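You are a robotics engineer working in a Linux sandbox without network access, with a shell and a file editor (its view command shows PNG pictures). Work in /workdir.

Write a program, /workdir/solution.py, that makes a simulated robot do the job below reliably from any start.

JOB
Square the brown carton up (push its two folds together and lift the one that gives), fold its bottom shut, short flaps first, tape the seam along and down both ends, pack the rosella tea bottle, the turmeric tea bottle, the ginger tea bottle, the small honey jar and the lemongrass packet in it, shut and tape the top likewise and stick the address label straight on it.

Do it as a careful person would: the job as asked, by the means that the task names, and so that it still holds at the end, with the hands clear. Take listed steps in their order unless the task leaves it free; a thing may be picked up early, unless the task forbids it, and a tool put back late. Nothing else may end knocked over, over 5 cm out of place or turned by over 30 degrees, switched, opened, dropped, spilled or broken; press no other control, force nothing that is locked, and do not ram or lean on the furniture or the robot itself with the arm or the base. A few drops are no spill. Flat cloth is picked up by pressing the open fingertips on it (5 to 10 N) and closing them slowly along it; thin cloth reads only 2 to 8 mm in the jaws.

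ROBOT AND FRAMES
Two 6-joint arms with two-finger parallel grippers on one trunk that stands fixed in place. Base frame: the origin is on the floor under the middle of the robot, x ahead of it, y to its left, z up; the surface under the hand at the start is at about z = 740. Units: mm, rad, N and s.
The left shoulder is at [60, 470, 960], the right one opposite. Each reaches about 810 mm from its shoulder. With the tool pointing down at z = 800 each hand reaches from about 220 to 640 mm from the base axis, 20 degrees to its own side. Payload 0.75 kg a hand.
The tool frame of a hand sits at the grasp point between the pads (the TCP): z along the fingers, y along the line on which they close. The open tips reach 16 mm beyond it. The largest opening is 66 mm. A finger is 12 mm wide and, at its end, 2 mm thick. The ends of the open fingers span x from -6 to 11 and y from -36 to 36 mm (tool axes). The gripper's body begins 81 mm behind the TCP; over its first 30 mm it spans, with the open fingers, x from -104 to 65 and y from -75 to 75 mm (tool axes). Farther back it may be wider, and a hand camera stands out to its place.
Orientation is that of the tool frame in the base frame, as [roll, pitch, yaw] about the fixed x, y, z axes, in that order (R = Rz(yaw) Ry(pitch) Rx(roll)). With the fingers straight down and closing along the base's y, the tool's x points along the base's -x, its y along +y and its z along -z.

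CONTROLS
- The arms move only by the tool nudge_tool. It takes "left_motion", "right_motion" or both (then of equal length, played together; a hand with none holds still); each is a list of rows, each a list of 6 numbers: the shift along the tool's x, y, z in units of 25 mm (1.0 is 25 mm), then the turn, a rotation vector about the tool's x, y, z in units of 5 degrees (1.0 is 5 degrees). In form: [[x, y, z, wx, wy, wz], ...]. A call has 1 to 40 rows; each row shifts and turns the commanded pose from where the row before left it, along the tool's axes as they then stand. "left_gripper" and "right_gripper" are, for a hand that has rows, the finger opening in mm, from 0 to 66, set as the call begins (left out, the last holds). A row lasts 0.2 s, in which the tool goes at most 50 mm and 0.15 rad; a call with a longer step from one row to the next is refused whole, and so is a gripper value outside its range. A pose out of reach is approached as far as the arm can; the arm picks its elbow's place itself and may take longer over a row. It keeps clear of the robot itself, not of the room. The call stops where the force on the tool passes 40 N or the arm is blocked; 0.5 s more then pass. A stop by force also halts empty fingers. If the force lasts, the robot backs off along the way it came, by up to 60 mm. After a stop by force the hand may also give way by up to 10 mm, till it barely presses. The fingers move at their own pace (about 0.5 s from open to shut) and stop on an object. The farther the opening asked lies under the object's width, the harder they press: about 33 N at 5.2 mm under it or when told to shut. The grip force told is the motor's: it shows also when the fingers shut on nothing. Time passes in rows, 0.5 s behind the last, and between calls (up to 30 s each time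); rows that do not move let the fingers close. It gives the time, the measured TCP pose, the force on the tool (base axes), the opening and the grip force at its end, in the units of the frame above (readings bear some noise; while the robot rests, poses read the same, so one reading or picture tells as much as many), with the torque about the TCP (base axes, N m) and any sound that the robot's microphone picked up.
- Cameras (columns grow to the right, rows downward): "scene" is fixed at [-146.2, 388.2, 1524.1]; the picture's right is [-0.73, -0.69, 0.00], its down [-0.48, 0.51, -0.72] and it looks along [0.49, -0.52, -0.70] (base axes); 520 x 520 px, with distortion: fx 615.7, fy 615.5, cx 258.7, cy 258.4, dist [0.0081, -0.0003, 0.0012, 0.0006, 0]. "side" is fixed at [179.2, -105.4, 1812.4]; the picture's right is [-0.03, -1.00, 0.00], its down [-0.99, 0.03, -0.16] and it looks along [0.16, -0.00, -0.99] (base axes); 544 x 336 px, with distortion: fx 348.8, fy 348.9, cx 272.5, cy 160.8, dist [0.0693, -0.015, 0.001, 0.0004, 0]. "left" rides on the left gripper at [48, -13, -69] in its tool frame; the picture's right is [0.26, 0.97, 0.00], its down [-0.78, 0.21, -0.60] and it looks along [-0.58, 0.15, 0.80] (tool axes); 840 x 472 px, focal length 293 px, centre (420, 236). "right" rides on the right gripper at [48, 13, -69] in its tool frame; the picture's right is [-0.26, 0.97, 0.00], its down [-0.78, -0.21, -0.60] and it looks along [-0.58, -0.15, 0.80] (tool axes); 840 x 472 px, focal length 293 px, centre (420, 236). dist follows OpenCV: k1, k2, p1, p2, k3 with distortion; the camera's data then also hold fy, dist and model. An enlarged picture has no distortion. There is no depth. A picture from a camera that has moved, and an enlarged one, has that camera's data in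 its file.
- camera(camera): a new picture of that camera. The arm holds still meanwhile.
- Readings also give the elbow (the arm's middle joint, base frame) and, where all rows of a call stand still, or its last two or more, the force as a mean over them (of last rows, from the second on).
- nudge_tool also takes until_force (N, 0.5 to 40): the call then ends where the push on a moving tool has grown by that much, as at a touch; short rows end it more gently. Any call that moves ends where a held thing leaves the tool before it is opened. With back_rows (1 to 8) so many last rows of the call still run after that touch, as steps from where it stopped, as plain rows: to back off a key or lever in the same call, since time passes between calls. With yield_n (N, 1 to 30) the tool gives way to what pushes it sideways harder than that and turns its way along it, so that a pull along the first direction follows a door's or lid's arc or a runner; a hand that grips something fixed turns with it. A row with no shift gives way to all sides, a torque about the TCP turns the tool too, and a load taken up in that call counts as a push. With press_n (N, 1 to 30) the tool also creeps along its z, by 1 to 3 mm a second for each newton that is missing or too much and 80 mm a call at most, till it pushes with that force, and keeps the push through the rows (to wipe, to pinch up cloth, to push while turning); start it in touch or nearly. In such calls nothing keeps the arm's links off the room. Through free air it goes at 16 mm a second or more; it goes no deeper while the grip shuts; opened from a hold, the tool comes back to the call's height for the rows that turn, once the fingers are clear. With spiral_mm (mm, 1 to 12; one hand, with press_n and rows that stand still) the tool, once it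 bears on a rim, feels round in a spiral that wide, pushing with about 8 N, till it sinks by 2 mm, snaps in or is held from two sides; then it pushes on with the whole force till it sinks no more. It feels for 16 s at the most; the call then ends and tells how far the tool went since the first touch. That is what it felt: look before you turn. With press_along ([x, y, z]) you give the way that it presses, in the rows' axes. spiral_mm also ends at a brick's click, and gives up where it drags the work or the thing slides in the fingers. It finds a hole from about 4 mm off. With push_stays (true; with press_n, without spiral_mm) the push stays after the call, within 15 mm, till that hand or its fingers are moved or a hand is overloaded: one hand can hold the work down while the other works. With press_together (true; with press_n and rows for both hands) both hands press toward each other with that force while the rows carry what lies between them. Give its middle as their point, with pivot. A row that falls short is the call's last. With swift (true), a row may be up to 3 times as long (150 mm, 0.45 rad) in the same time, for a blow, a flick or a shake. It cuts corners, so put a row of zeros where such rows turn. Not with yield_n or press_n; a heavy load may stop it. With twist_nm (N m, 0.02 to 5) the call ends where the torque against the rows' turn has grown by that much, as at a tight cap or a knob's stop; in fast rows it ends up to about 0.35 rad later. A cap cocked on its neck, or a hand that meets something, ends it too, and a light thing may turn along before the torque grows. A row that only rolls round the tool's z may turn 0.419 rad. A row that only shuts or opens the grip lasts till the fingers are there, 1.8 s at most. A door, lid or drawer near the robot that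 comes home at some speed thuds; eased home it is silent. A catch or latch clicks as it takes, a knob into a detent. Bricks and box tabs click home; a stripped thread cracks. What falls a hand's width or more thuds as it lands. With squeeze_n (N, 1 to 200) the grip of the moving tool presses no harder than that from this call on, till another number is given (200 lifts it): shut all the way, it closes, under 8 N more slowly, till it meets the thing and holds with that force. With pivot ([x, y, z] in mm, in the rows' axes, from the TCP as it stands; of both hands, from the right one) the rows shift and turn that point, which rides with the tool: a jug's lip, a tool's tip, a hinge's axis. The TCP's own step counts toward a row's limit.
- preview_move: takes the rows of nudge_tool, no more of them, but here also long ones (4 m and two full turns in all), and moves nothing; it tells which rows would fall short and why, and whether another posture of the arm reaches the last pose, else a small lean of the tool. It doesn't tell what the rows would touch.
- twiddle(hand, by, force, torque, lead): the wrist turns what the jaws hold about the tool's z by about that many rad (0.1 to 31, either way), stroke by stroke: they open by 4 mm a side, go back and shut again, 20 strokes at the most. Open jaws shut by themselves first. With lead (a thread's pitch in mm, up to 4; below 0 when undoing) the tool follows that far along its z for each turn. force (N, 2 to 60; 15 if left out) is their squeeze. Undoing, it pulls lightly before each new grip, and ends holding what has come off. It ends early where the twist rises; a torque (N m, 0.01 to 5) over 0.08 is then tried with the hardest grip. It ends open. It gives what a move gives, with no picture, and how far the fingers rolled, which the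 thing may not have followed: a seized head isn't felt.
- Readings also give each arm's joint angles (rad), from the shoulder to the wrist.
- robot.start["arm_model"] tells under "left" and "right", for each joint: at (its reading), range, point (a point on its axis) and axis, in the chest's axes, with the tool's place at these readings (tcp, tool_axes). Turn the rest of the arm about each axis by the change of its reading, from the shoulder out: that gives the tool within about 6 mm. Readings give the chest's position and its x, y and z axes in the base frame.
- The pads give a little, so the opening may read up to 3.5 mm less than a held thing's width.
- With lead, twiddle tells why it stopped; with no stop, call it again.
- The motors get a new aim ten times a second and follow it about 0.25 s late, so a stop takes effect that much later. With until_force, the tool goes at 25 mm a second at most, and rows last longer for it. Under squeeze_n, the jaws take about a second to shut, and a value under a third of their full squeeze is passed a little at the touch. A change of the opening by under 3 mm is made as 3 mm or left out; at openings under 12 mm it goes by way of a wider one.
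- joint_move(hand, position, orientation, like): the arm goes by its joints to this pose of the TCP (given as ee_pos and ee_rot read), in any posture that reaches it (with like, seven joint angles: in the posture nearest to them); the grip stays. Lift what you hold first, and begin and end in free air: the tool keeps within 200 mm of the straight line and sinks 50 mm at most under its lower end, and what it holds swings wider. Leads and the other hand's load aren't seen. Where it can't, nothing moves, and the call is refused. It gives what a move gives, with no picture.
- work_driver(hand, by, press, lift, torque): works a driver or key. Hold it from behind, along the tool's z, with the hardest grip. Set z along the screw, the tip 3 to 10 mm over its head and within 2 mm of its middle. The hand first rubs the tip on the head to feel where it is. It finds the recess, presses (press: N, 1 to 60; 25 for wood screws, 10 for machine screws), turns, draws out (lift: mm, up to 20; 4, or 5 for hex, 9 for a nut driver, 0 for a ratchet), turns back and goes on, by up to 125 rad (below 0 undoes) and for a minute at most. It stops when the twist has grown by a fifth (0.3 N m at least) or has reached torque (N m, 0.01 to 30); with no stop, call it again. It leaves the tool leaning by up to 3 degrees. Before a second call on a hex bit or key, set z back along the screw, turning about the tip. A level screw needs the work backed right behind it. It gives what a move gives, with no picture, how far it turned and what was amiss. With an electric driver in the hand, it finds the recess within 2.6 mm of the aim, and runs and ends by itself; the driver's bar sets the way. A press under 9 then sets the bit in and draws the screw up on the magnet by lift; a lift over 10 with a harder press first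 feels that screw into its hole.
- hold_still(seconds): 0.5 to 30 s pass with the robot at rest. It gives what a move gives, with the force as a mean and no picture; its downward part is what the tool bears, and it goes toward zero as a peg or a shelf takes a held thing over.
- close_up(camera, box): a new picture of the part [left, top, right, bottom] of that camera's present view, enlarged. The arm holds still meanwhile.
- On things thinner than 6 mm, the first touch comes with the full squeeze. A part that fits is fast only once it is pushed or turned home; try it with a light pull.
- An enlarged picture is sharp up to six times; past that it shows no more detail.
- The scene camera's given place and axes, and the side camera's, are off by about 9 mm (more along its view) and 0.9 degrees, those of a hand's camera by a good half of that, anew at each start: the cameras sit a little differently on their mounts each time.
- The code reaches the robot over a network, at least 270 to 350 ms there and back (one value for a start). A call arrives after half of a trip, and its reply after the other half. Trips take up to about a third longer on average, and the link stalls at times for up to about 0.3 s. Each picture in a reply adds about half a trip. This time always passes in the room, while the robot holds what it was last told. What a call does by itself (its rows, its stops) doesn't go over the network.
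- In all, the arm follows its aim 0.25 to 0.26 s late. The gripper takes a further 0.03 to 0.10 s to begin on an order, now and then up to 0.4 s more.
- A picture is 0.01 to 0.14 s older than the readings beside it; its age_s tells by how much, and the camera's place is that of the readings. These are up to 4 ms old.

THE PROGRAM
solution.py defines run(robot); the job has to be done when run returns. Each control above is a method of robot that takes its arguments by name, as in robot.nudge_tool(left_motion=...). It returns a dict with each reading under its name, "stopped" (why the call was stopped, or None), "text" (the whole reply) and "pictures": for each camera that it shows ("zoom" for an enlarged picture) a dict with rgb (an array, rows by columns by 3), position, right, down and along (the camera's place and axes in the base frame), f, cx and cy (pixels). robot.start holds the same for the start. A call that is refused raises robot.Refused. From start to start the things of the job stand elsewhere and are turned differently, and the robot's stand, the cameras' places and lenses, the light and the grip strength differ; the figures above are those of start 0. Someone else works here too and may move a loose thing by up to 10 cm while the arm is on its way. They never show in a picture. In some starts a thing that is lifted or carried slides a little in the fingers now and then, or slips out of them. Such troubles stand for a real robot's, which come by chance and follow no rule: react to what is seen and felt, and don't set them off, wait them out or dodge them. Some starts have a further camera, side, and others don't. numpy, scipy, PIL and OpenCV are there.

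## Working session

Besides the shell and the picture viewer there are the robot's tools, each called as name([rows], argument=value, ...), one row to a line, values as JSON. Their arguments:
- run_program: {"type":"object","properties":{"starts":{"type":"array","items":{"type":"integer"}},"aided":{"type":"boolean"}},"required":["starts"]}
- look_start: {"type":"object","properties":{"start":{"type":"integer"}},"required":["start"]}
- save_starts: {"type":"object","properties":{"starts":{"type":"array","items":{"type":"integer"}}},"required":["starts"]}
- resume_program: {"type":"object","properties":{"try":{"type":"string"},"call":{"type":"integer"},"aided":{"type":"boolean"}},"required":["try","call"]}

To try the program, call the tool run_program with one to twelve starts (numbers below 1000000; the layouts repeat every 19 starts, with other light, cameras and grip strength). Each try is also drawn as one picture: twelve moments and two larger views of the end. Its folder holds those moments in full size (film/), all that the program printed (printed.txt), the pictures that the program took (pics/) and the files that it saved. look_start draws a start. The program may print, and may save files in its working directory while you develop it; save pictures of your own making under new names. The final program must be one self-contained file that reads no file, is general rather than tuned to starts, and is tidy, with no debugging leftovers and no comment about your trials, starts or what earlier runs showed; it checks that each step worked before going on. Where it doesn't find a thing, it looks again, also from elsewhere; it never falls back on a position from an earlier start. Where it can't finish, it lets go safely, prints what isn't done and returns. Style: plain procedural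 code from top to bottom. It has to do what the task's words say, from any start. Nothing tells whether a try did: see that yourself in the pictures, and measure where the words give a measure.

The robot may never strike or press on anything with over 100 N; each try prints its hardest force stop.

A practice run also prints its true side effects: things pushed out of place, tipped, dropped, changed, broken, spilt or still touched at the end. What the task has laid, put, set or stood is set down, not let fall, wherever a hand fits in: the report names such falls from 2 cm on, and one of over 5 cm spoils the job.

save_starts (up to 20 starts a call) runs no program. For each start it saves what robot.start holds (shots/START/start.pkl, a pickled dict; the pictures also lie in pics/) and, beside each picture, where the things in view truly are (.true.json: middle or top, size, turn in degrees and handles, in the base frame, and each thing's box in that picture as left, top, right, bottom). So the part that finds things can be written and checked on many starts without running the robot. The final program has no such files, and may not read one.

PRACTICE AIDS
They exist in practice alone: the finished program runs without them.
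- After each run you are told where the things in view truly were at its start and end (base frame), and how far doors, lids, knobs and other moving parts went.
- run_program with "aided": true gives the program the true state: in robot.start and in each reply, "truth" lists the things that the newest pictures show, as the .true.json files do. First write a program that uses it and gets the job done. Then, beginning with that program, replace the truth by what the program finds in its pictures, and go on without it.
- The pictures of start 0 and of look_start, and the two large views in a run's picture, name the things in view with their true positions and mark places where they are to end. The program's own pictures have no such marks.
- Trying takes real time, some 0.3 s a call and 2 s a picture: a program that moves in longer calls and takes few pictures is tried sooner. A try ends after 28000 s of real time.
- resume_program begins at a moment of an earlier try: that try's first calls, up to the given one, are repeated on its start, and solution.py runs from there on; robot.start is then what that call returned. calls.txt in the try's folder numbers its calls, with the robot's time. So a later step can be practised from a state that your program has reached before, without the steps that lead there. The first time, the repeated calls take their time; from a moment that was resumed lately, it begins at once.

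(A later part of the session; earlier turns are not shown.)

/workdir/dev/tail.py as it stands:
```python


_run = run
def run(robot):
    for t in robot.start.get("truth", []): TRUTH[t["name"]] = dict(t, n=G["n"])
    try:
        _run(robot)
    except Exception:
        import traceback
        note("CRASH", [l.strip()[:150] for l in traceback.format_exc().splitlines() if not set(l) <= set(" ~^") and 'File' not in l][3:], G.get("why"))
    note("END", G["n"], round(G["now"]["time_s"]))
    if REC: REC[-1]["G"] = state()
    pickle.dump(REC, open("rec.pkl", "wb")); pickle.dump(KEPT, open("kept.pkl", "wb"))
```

```bash
cd /workdir/dev && ls -la && wc -l *.py && cat build.sh
```

```text
total 520
drwxr-xr-x 2 agent agent  4096 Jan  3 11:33 .
drwxr-xr-x 8 agent agent  4096 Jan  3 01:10 ..
-rwxr-xr-x 1 agent agent   222 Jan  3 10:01 build.sh
-rw-r--r-- 1 agent agent  3104 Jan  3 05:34 cal.py
-rw-r--r-- 1 agent agent  4395 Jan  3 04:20 cal0.py
-rw-r--r-- 1 agent agent   630 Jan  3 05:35 cal10.pkl
-rw-r--r-- 1 agent agent   630 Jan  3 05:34 cal14.pkl
-rw-r--r-- 1 agent agent   630 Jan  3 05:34 cal19.pkl
-rw-r--r-- 1 agent agent   630 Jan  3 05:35 cal5.pkl
-rw-r--r-- 1 agent agent  2001 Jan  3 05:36 cals.py
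-rw-r--r-- 1 agent agent  2355 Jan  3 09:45 cam.py
-rw-r--r-- 1 agent agent   504 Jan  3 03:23 chk.py
-rw-r--r-- 1 agent agent  1459 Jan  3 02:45 common.py
-rw-r--r-- 1 agent agent  6238 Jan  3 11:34 dbg.py
-rwxr-xr-x 1 agent agent  3781 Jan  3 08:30 dry.py
-rwxr-xr-x 1 agent agent  4483 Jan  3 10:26 dry2.py
-rw-r--r-- 1 agent agent   273 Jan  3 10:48 dryx.py
-rw-r--r-- 1 agent agent  1015 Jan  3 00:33 e1.py
-rw-r--r-- 1 agent agent  1244 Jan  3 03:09 e10.py
-rw-r--r-- 1 agent agent   190 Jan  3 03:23 e11.py
-rw-r--r-- 1 agent agent   920 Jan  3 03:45 e12.py
-rw-r--r-- 1 agent agent  1401 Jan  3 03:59 e13.py
-rw-r--r-- 1 agent agent  2161 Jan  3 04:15 e14.py
-rw-r--r-- 1 agent agent  1591 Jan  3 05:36 e15.py
-rw-r--r-- 1 agent agent   917 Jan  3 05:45 e16.py
-rw-r--r-- 1 agent agent   893 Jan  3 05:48 e17.py
-rw-r--r-- 1 agent agent   601 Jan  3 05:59 e18.py
-rw-r--r-- 1 agent agent  1378 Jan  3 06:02 e19.py
-rw-r--r-- 1 agent agent  1655 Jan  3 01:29 e2.py
-rw-r--r-- 1 agent agent   852 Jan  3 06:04 e20.py
-rw-r--r-- 1 agent agent  1929 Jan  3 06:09 e21.py
-rw-r--r-- 1 agent agent  1333 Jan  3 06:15 e22.py
-rw-r--r-- 1 agent agent   432 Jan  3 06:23 e23.py
-rw-r--r-- 1 agent agent    98 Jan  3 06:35 e24.py
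-rw-r--r-- 1 agent agent   140 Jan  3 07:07 e25.py
-rw-r--r-- 1 agent agent  1083 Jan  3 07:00 e26.py
-rw-r--r-- 1 agent agent   218 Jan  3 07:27 e27.py
-rw-r--r-- 1 agent agent   628 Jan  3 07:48 e28.py
-rw-r--r-- 1 agent agent   661 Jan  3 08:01 e29.py
-rw-r--r-- 1 agent agent  2984 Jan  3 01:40 e3.py
-rw-r--r-- 1 agent agent   126 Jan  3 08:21 e30.py
-rw-r--r-- 1 agent agent  1613 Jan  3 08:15 e31.py
-rw-r--r-- 1 agent agent   569 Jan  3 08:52 e32.py
-rw-r--r-- 1 agent agent   156 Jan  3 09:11 e33.py
-rw-r--r-- 1 agent agent   103 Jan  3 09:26 e34.py
-rw-r--r-- 1 agent agent    68 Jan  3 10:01 e35.py
-rw-r--r-- 1 agent agent   122 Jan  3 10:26 e36.py
-rw-r--r-- 1 agent agent   180 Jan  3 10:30 e37.py
-rw-r--r-- 1 agent agent   317 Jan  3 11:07 e38.py
-rw-r--r-- 1 agent agent  3258 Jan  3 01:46 e4.py
-rw-r--r-- 1 agent agent  3280 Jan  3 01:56 e5.py
-rw-r--r-- 1 agent agent  2327 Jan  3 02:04 e6.py
-rw-r--r-- 1 agent agent  4370 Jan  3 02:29 e7.py
-rw-r--r-- 1 agent agent  2231 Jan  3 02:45 e8.py
-rw-r--r-- 1 agent agent  1631 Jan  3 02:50 e9.py
-rw-r--r-- 1 agent agent  8361 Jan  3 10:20 find.py
-rw-r--r-- 1 agent agent  2373 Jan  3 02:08 fit.py
-rw-r--r-- 1 agent agent  1084 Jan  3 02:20 fit2.py
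-rw-r--r-- 1 agent agent  1278 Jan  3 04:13 fit3.py
-rw-r--r-- 1 agent agent   941 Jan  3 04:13 fit4.py
-rw-r--r-- 1 agent agent   848 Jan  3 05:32 fit5.py
-rw-r--r-- 1 agent agent   776 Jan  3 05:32 fit6.py
-rw-r--r-- 1 agent agent  2658 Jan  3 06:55 fl.py
-rw-r--r-- 1 agent agent  6052 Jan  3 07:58 gun.py
-rw-r--r-- 1 agent agent   365 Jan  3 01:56 ids.py
-rw-r--r-- 1 agent agent  2046 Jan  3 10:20 kp.py
-rw-r--r-- 1 agent agent  1298 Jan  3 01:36 lay.py
-rw-r--r-- 1 agent agent  2699 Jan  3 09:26 lb.py
-rw-r--r-- 1 agent agent 11425 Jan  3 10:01 lib.py
-rw-r--r-- 1 agent agent 10184 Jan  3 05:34 lib_old.py
-rwxr-xr-x 1 agent agent   266 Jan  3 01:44 log
-rw-r--r-- 1 agent agent   772 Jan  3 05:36 mkcal.py
-rw-r--r-- 1 agent agent   337 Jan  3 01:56 mkid.py
-rwxr-xr-x 1 agent agent  1107 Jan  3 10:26 mkres.py
-rwxr-xr-x 1 agent agent  1612 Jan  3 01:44 mont.py
-rw-r--r-- 1 agent agent  1552 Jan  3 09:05 off.py
-rw-r--r-- 1 agent agent   463 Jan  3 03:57 ov.py
-rw-r--r-- 1 agent agent  3683 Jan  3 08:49 pk.py
-rw-r--r-- 1 agent agent   713 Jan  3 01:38 plat.py
-rwxr-xr-x 1 agent agent  1123 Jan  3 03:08 rec.py
-rw-r--r-- 1 agent agent  7961 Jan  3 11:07 res.py
-rw-r--r-- 1 agent agent  5765 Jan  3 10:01 room.py
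-rwxr-xr-x 1 agent agent  1022 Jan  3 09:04 rv.py
-rw-r--r-- 1 agent agent 11428 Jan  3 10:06 s1.py
-rw-r--r-- 1 agent agent 13468 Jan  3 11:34 s2.py
-rw-r--r-- 1 agent agent  6435 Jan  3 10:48 s3.py
-rw-r--r-- 1 agent agent 11277 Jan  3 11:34 s4.py
-rw-r--r-- 1 agent agent  8402 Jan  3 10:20 see.py
-rw-r--r-- 1 agent agent  1334 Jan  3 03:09 sq.py
-rw-r--r-- 1 agent agent  3347 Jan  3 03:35 st.py
-rw-r--r-- 1 agent agent   889 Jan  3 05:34 t1.py
-rw-r--r-- 1 agent agent   450 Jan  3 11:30 t10.py
-rw-r--r-- 1 agent agent  1196 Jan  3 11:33 t11.py
-rw-r--r-- 1 agent agent   678 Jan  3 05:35 t2.py
-rw-r--r-- 1 agent agent   499 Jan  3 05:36 t3.py
-rw-r--r-- 1 agent agent   485 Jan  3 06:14 t4.py
-rw-r--r-- 1 agent agent   966 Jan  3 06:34 t5.py
-rw-r--r-- 1 agent agent   951 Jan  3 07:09 t6.py
-rw-r--r-- 1 agent agent  1072 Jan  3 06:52 t7.py
-rw-r--r-- 1 agent agent  1013 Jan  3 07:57 t8.py
-rw-r--r-- 1 agent agent   762 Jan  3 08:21 t9.py
-rw-r--r-- 1 agent agent   510 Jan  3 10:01 tail.py
-rw-r--r-- 1 agent agent  1355 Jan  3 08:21 tn.py
-rw-r--r-- 1 agent agent  2127 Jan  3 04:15 tour.pkl
-rw-r--r-- 1 agent agent  2937 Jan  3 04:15 tour.py
-rw-r--r-- 1 agent agent  1405 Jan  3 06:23 up.py
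-rw-r--r-- 1 agent agent  1377 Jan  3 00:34 vis0.py
    60 cal.py
    72 cal0.py
     6 cals.py
    59 cam.py
     8 chk.py
    33 common.py
    96 dbg.py
    55 dry.py
    61 dry2.py
     7 dryx.py
    25 e1.py
    30 e10.py
     7 e11.py
    16 e12.py
    26 e13.py
    14 e14.py
    26 e15.py
    12 e16.py
    16 e17.py
     7 e18.py
    24 e19.py
    30 e2.py
    10 e20.py
    24 e21.py
    23 e22.py
    11 e23.py
     4 e24.py
     6 e25.py
    18 e26.py
     5 e27.py
    12 e28.py
    14 e29.py
    65 e3.py
     3 e30.py
    23 e31.py
     8 e32.py
     2 e33.py
     2 e34.py
     2 e35.py
     2 e36.py
     2 e37.py
     8 e38.py
    69 e4.py
    64 e5.py
    45 e6.py
    77 e7.py
    41 e8.py
    28 e9.py
   167 find.py
    41 fit.py
    20 fit2.py
    22 fit3.py
    18 fit4.py
    13 fit5.py
    16 fit6.py
    47 fl.py
   105 gun.py
     3 ids.py
    34 kp.py
    29 lay.py
    35 lb.py
   320 lib.py
   287 lib_old.py
    15 mkcal.py
     6 mkid.py
    19 mkres.py
    25 mont.py
    23 off.py
    10 ov.py
    54 pk.py
    11 plat.py
    20 rec.py
     6 res.py
   135 room.py
    17 rv.py
   240 s1.py
   277 s2.py
   141 s3.py
   263 s4.py
   170 see.py
    24 sq.py
    59 st.py
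    14 t1.py
     9 t10.py
    20 t11.py
    15 t2.py
    12 t3.py
    12 t4.py
    15 t5.py
    18 t6.py
    19 t7.py
    15 t8.py
    12 t9.py
    13 tail.py
    22 tn.py
    48 tour.py
    23 up.py
    24 vis0.py
  4221 total
#!/bin/sh
# usage: build.sh [res.py] exp.py  -> solution.py (dev build)
cd /workdir/dev; cat lib.py cam.py cal.py see.py room.py find.py s[0-9].py dbg.py "$@" tail.py > ../solution.py; python3 -m py_compile ../solution.py
```

```bash
cd /workdir/dev && cat lib.py cam.py
```

```text
import math
import numpy as np
import cv2
from scipy.spatial.transform import Rotation as Rot

TABLE = 740.0
X, Y, Z = np.eye(3)
rad = math.radians
deg = math.degrees
G = {"cmd": {}, "aim": {}, "way": {}, "push": {}, "load": {"left": None, "right": None}, "now": None, "robot": None,
     "point": {"left": np.zeros(3), "right": np.zeros(3)},
     "wood": {}, "room": {}, "fixed": {}, "goods": {},
     "zero": {"left": np.zeros(6), "right": np.zeros(6)},
     "mount": {camera: np.zeros(6) for camera in ("left", "right", "scene", "side")}}
SHOULDER = {"left": np.array([60.0, 470.0, 960.0]), "right": np.array([60.0, -470.0, 960.0])}


class Trouble(Exception):
    pass


def unit(v):
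    v = np.asarray(v, float)
    return v / np.linalg.norm(v)


def rotv(axis, angle):
    return Rot.from_rotvec(unit(axis) * angle).as_matrix()


def pose(p, R=None):
    T = np.eye(4)
    T[:3, 3] = p
    if R is not None:
        T[:3, :3] = R
    return T


def at(T, p):
    return np.asarray(p, float) @ T[:3, :3].T + T[:3, 3]


def raised(T, height):
    return shifted(T, Z * height)


def inv(T):
    return pose(-T[:3, :3].T @ T[:3, 3], T[:3, :3].T)


def shifted(T, d):
    return pose(T[:3, 3] + np.asarray(d, float), T[:3, :3])


def axes(z, x):
    """Tool axes with the fingers along z and the camera's side toward x."""
    z = unit(z)
    x = unit(np.asarray(x, float) - np.dot(x, z) * z)
    return np.column_stack([x, np.cross(z, x), z])


def down(heading, lean=0.0):
    """Fingers down, the back of the hand toward heading, the tips leaning that way."""
    h = np.array([math.cos(heading), math.sin(heading), 0.0])
    return axes(-Z * math.cos(lean) + h * math.sin(lean), -h * math.cos(lean) - Z * math.sin(lean))


def blend(A, B, t):
    w = Rot.from_matrix(A[:3, :3].T @ B[:3, :3]).as_rotvec()
    return pose(A[:3, 3] + t * (B[:3, 3] - A[:3, 3]), A[:3, :3] @ Rot.from_rotvec(w * t).as_matrix())


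def turn_between(A, B):
    return Rot.from_matrix(A[:3, :3].T @ B[:3, :3]).magnitude()


def Rx(a):
    c, s = math.cos(a), math.sin(a)
    return np.array([[1, 0, 0], [0, c, -s], [0, s, c]])


def Ry(a):
    c, s = math.cos(a), math.sin(a)
    return np.array([[c, 0, s], [0, 1, 0], [-s, 0, c]])


def Rz(a):
    c, s = math.cos(a), math.sin(a)
    return np.array([[c, -s, 0], [s, c, 0], [0, 0, 1]])


UPPER, FORE, HAND, BEND = 305.9, 300.0, 199.7, 0.1974
LIMITS = np.array([[-3.054, 3.054], [-1.815, 1.221], [0.2, 3.106], [-3.054, 3.054], [-1.832, 2.199], [-3.054, 3.054]])
STIFFNESS = np.array([67.0, 200.0, 240.0, 80.0, 140.0, 10.0])
TOOL = np.array([[0, 0, 1], [0, 1, 0], [-1, 0, 0]], float)


def fk(hand, q):
    """Tool pose, elbow and wrist for the six joint angles."""
    s = -1 if hand == "left" else 1
    R = Rz(s * q[0])
    elbow = SHOULDER[hand] + R @ Ry(q[1] + BEND) @ Z * UPPER
    R = R @ Ry(q[1] + q[2] - math.pi / 2)
    wrist = elbow + R @ X * FORE
    R = R @ Rx(s * q[3]) @ Ry(q[4]) @ Rx(s * q[5])
    return pose(wrist + R @ X * HAND, R @ TOOL), elbow, wrist


def ik(hand, T, flip=False):
    """Joint angles (elbow up) for a tool pose, or None where the wrist cannot get there."""
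    s = -1 if hand == "left" else 1
    w = T[:3, 3] - T[:3, 2] * HAND - SHOULDER[hand]
    d = np.linalg.norm(w)
    if not 60 < d < UPPER + FORE:
        return None
    heading = math.atan2(w[1], w[0])
    up = math.atan2(math.hypot(w[0], w[1]), w[2]) - math.acos((UPPER ** 2 + d * d - FORE ** 2) / (2 * UPPER * d))
    q1 = up - BEND
    q2 = math.pi - math.acos((UPPER ** 2 + FORE ** 2 - d * d) / (2 * UPPER * FORE)) + BEND
    M = (Rz(heading) @ Ry(q1 + q2 - math.pi / 2)).T @ T[:3, :3] @ TOOL.T
    k = -1 if flip else 1
    q4 = k * math.acos(np.clip(M[0, 0], -1, 1))
    q3 = math.atan2(k * M[1, 0], -k * M[2, 0])
    q5 = math.atan2(k * M[0, 1], k * M[0, 2])
    return np.array([s * heading, q1, q2, s * q3, q4, s * q5])


def within(q, margin):
    return (q > LIMITS[:, 0] + margin).all() and (q < LIMITS[:, 1] - margin).all()


def follow(hand, poses, q, margin=0.02):
    """The joints along a path from q on, or None if it leaves their range or makes the wrist jump."""
    out = []
    for T in poses:
        options = [a for a in (ik(hand, T), ik(hand, T, True)) if a is not None]
        if not options:
            return None
        new = min(options, key=lambda a: np.abs(a - q).sum())
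        if np.abs(new - q).max() > 1.2 or not within(new - G["zero"][hand], margin):
            G["why"] = (len(out), q.round(2).tolist(), new.round(2).tolist())
            return None
        q = new
        out.append(q)
    return np.array(out)


def read_joints(hand):
    return np.delete(np.array(G["now"][hand + "_joint angles"]), 2)


def read_tool(hand):
    now = G["now"]
    return pose(now[hand + "_ee_pos"], Rot.from_euler("xyz", now[hand + "_ee_rot"]).as_matrix())


def joints(hand):
    return read_joints(hand) + G["zero"][hand]


def tool(hand):
    """Where the tool truly is: its reading, corrected by the joints' zeros."""
    return fk(hand, joints(hand))[0] @ inv(fk(hand, read_joints(hand))[0]) @ read_tool(hand)


def force(hand):
    return np.array(G["now"][hand + "_contact_force"])


def gap(hand):
    return G["now"][hand + "_finger_gap"]


def call(name, **args):
    try:
        reply = getattr(G["robot"], name)(**args)
    except G["robot"].Refused as why:
        raise Trouble(f"a call was refused ({why})")
    if "left_ee_pos" in reply:
        G["now"] = reply
    G["last"] = reply
    return reply


def jacobian(hand, q, point=(0, 0, 0)):
    """How a point that rides with the tool shifts (mm) and turns for each joint's turn."""
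    T = fk(hand, q)[0]
    moved = [fk(hand, q + 1e-5 * e)[0] for e in np.eye(6)]
    return np.array([np.r_[at(M, point) - at(T, point), Rot.from_matrix(M[:3, :3] @ T[:3, :3].T).as_rotvec()] for M in moved]).T / 1e-5


def lag(hand, q, way):
    """How far the joints rest off their command, by sag and friction, after turning that way (-1 to 1)."""
    T, elbow, wrist = fk(hand, q)
    turn = q[0] * (-1 if hand == "left" else 1)
    e, w, t = ((p - SHOULDER[hand]) @ [math.cos(turn), math.sin(turn), 0] for p in (elbow, wrist, T[:3, 3]))
    upper, fore = (0.5 * e + w + 0.3 * t) / 1.8, (w + 0.4 * t) / 1.4 - e
    sag = np.array([0, 52e-6 * upper, 24e-6 * fore, 0, 0, 0])
    friction = np.array([0.0025, 38e-6 * abs(upper), 24e-6 * abs(fore), 0.002, 0.0035, 0.001])
    return sag - friction * way


def give(hand, q, push):
    """The joints' lead that makes the tool push with that force (N), its load's weight borne."""
    torque = jacobian(hand, q, G["point"][hand])[:3].T @ push if np.any(push) else np.zeros(6)
    if G["load"][hand]:
        weight, point = G["load"][hand]
        torque += jacobian(hand, q, point)[2] * weight
    return torque / 1000 / STIFFNESS


def count(a, b, step, turn):
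    return max(1, math.ceil(np.linalg.norm(b[:3, 3] - a[:3, 3]) / step), math.ceil(turn_between(a, b) / turn))


def rows(start, poses):
    out = []
    for T in poses:
        D = inv(start) @ T
        out.append([float(v) for v in np.r_[D[:3, 3] / 25, Rot.from_matrix(D[:3, :3]).as_rotvec() / rad(5)]])
        start = T
    return out


def per_hand(value, hand, default=None):
    return value.get(hand, default) if isinstance(value, dict) else default if value is None else value


def move(left=None, right=None, step=25.0, turn=0.11, grip=None, push=None, rest=0, **options):
    """Straight moves through the given poses; two hands' lists are played side by side.

    The commands lead the poses by the joints' sag and friction and by what the push at the end takes."""
    goals = {h: g if isinstance(g, list) else [g] for h, g in (("left", left), ("right", right)) if g is not None}
    poses = {h: [G["aim"][h]] for h in goals}
    for i in range(max(len(g) for g in goals.values())):
        ends = {h: (poses[h][-1], g[min(i, len(g) - 1)]) for h, g in goals.items()}
        n = max(count(a, b, step, turn) for a, b in ends.values())
        for h, (a, b) in ends.items():
            poses[h] += [blend(a, b, (k + 1) / n) for k in range(n)]
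    plan = {}
    for h in goals:
        qs = follow(h, poses[h] + [poses[h][-1]] * rest, joints(h))
        if qs is None:
            raise Trouble(f"the {h} hand cannot reach {np.round(poses[h][-1][:3, 3])}")
        way, before, after = G["way"][h], G["push"][h], np.array(per_hand(push, h, np.zeros(3)), float)
        plan[h] = []
        for k in range(1, len(qs)):
            way = np.clip(way + (qs[k] - qs[k - 1]) / 0.001, -1, 1)
            now = before + (after - before) * min(1, k / min(3, len(qs) - 1))
            q = qs[k] - lag(h, qs[k], way) + give(h, qs[k], now) - G["zero"][h]
            plan[h].append((fk(h, q)[0], fk(h, qs[k])[0], way, now))
    for i in range(0, len(plan[h]), 40):
        args = dict(options)
        for h in plan:
            args[h + "_motion"] = rows(G["cmd"][h], [p[0] for p in plan[h][i:i + 40]])
            if per_hand(grip, h) is not None:
                args[h + "_gripper"] = float(per_hand(grip, h))
        reply = call("nudge_tool", **args)
        stopped = reply["stopped"] or next((k for k in reply if "out of reach" in k), None)
        if stopped:
            forget()
            raise Trouble(f"a move was stopped ({stopped})")
        for h in plan:
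            G["cmd"][h], G["aim"][h], G["way"][h], G["push"][h] = plan[h][i:i + 40][-1]


def forget():
    """After a stop the commands are those under which the hands rest where they are."""
    for h in SHOULDER:
        q, still = joints(h), np.zeros(6)
        G["cmd"][h] = fk(h, q - lag(h, q, still) + give(h, q, np.zeros(3)) - G["zero"][h])[0]
        G["aim"][h], G["way"][h], G["push"][h] = tool(h), still, np.zeros(3)


def mv(hand, goal, **options):
    move(**{hand: goal}, **options)


def rel(hand, shift, **options):
    mv(hand, shifted(G["aim"][hand], shift), **options)


def between(hand, A, B, n=10):
    """Poses from A to B with the joints turning evenly."""
    a, b = ik(hand, A), ik(hand, B)
    return [A, B] if a is None or b is None else [fk(hand, q)[0] for q in np.linspace(a, b, n + 1)]


def settle(hand, T, mask=(1, 1, 1), tolerance=1.0):
    """Go to a pose and correct the aim by the readings; returns the aim's offset."""
    offset = np.zeros(3)
    for _ in range(3):
        mv(hand, shifted(T, offset), step=6)
        miss = (T[:3, 3] - tool(hand)[:3, 3]) * mask
        if np.abs(miss).max() < tolerance:
            break
        offset += miss
    return offset


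def swing(hand, goal):
    """Turn the joints to these angles; this also ties the arm's command to a known pose."""
    way = np.clip((goal - joints(hand)) / 0.005, -1, 1)
    q = goal - lag(hand, goal, way) + give(hand, goal, np.zeros(3)) - G["zero"][hand]
    T, C = fk(hand, goal)[0], fk(hand, q)[0]
    reply = call("joint_move", hand=hand, position=[float(v) for v in C[:3, 3]],
                 orientation=[float(v) for v in Rot.from_matrix(C[:3, :3]).as_euler("xyz")],
                 like=[float(v) for v in np.insert(q, 2, 0)])
    if reply["stopped"]:
        forget()
        raise Trouble(f"a move was stopped ({reply['stopped']})")
    G["cmd"][hand], G["aim"][hand], G["way"][hand], G["push"][hand] = C, T, way, np.zeros(3)


def begin(robot):
    G["robot"] = robot
    G["now"] = G["last"] = robot.start
    if "left_ee_pos" not in robot.start:
        call("hold_still", seconds=0.5)
    forget()


def small(x):
    return pose(x[:3], Rot.from_rotvec(x[3:6]).as_matrix())


def camera_pose(view, zero, mount):
    camera, T = view["camera"], view["given"]
    if camera in SHOULDER:
        T = fk(camera, view["q"] + zero[camera])[0] @ view["in tool"]
    return T @ small(mount[camera])


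def as_view(camera, p):
    R = Rot.from_matrix(np.column_stack([p["right"], p["down"], p["along"]])).as_matrix()
    view = {"camera": camera, "rgb": np.ascontiguousarray(p["rgb"]), "given": pose(p["position"], R),
            "K": np.array([[p["f"], 0, p["cx"]], [0, p.get("fy", p["f"]), p["cy"]], [0, 0, 1.0]]),
            "dist": np.array(p.get("dist", np.zeros(5)), float), "size": p["rgb"].shape[:2]}
    if camera in SHOULDER:
        view["q"] = read_joints(camera)
        view["in tool"] = inv(fk(camera, view["q"])[0]) @ view["given"]
    view["T"] = camera_pose(view, G["zero"], G["mount"])
    return view


def picture(camera, box=None):
    if box is None:
        return as_view(camera, call("camera", camera=camera)["pictures"][camera])
    return as_view(camera, call("close_up", camera=camera, box=box)["pictures"]["zoom"])


def project(view, points):
    d = at(inv(view["T"]), points)
    depth = np.maximum(d[..., 2], 1e-3)
    x, y = np.clip(d[..., 0] / depth, -2, 2), np.clip(d[..., 1] / depth, -2, 2)
    k1, k2, p1, p2, k3 = view["dist"]
    r = np.minimum(x * x + y * y, 1.5)
    s = 1 + r * (k1 + r * (k2 + r * k3))
    x, y = x * s + 2 * p1 * x * y + p2 * (r + 2 * x * x), y * s + p1 * (r + 2 * y * y) + 2 * p2 * x * y
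    K = view["K"]
    return np.stack([K[0, 2] + K[0, 0] * x, K[1, 2] + K[1, 1] * y], -1)


def rays(view, pixels):
    """Unit rays in the camera's axes."""
    flat = cv2.undistortPoints(np.asarray(pixels, float).reshape(-1, 1, 2), view["K"], view["dist"])[:, 0]
    d = np.c_[flat, np.ones(len(flat))]
    return d / np.linalg.norm(d, axis=1, keepdims=True)


def close_view(camera, point, radius):
    """An enlarged picture of a fixed camera round a point."""
    view = G["fixed"][camera]
    rows_, columns = view["size"]
    u, v = project(view, point)
    h = min(view["K"][0, 0] * radius / at(inv(view["T"]), point)[2], rows_ / 2)
    w = h * columns / rows_
    u, v = np.clip(u, w, columns - w), np.clip(v, h, rows_ - h)
    return picture(camera, [int(u - w), int(v - h), int(u + w), int(v + h)])
```

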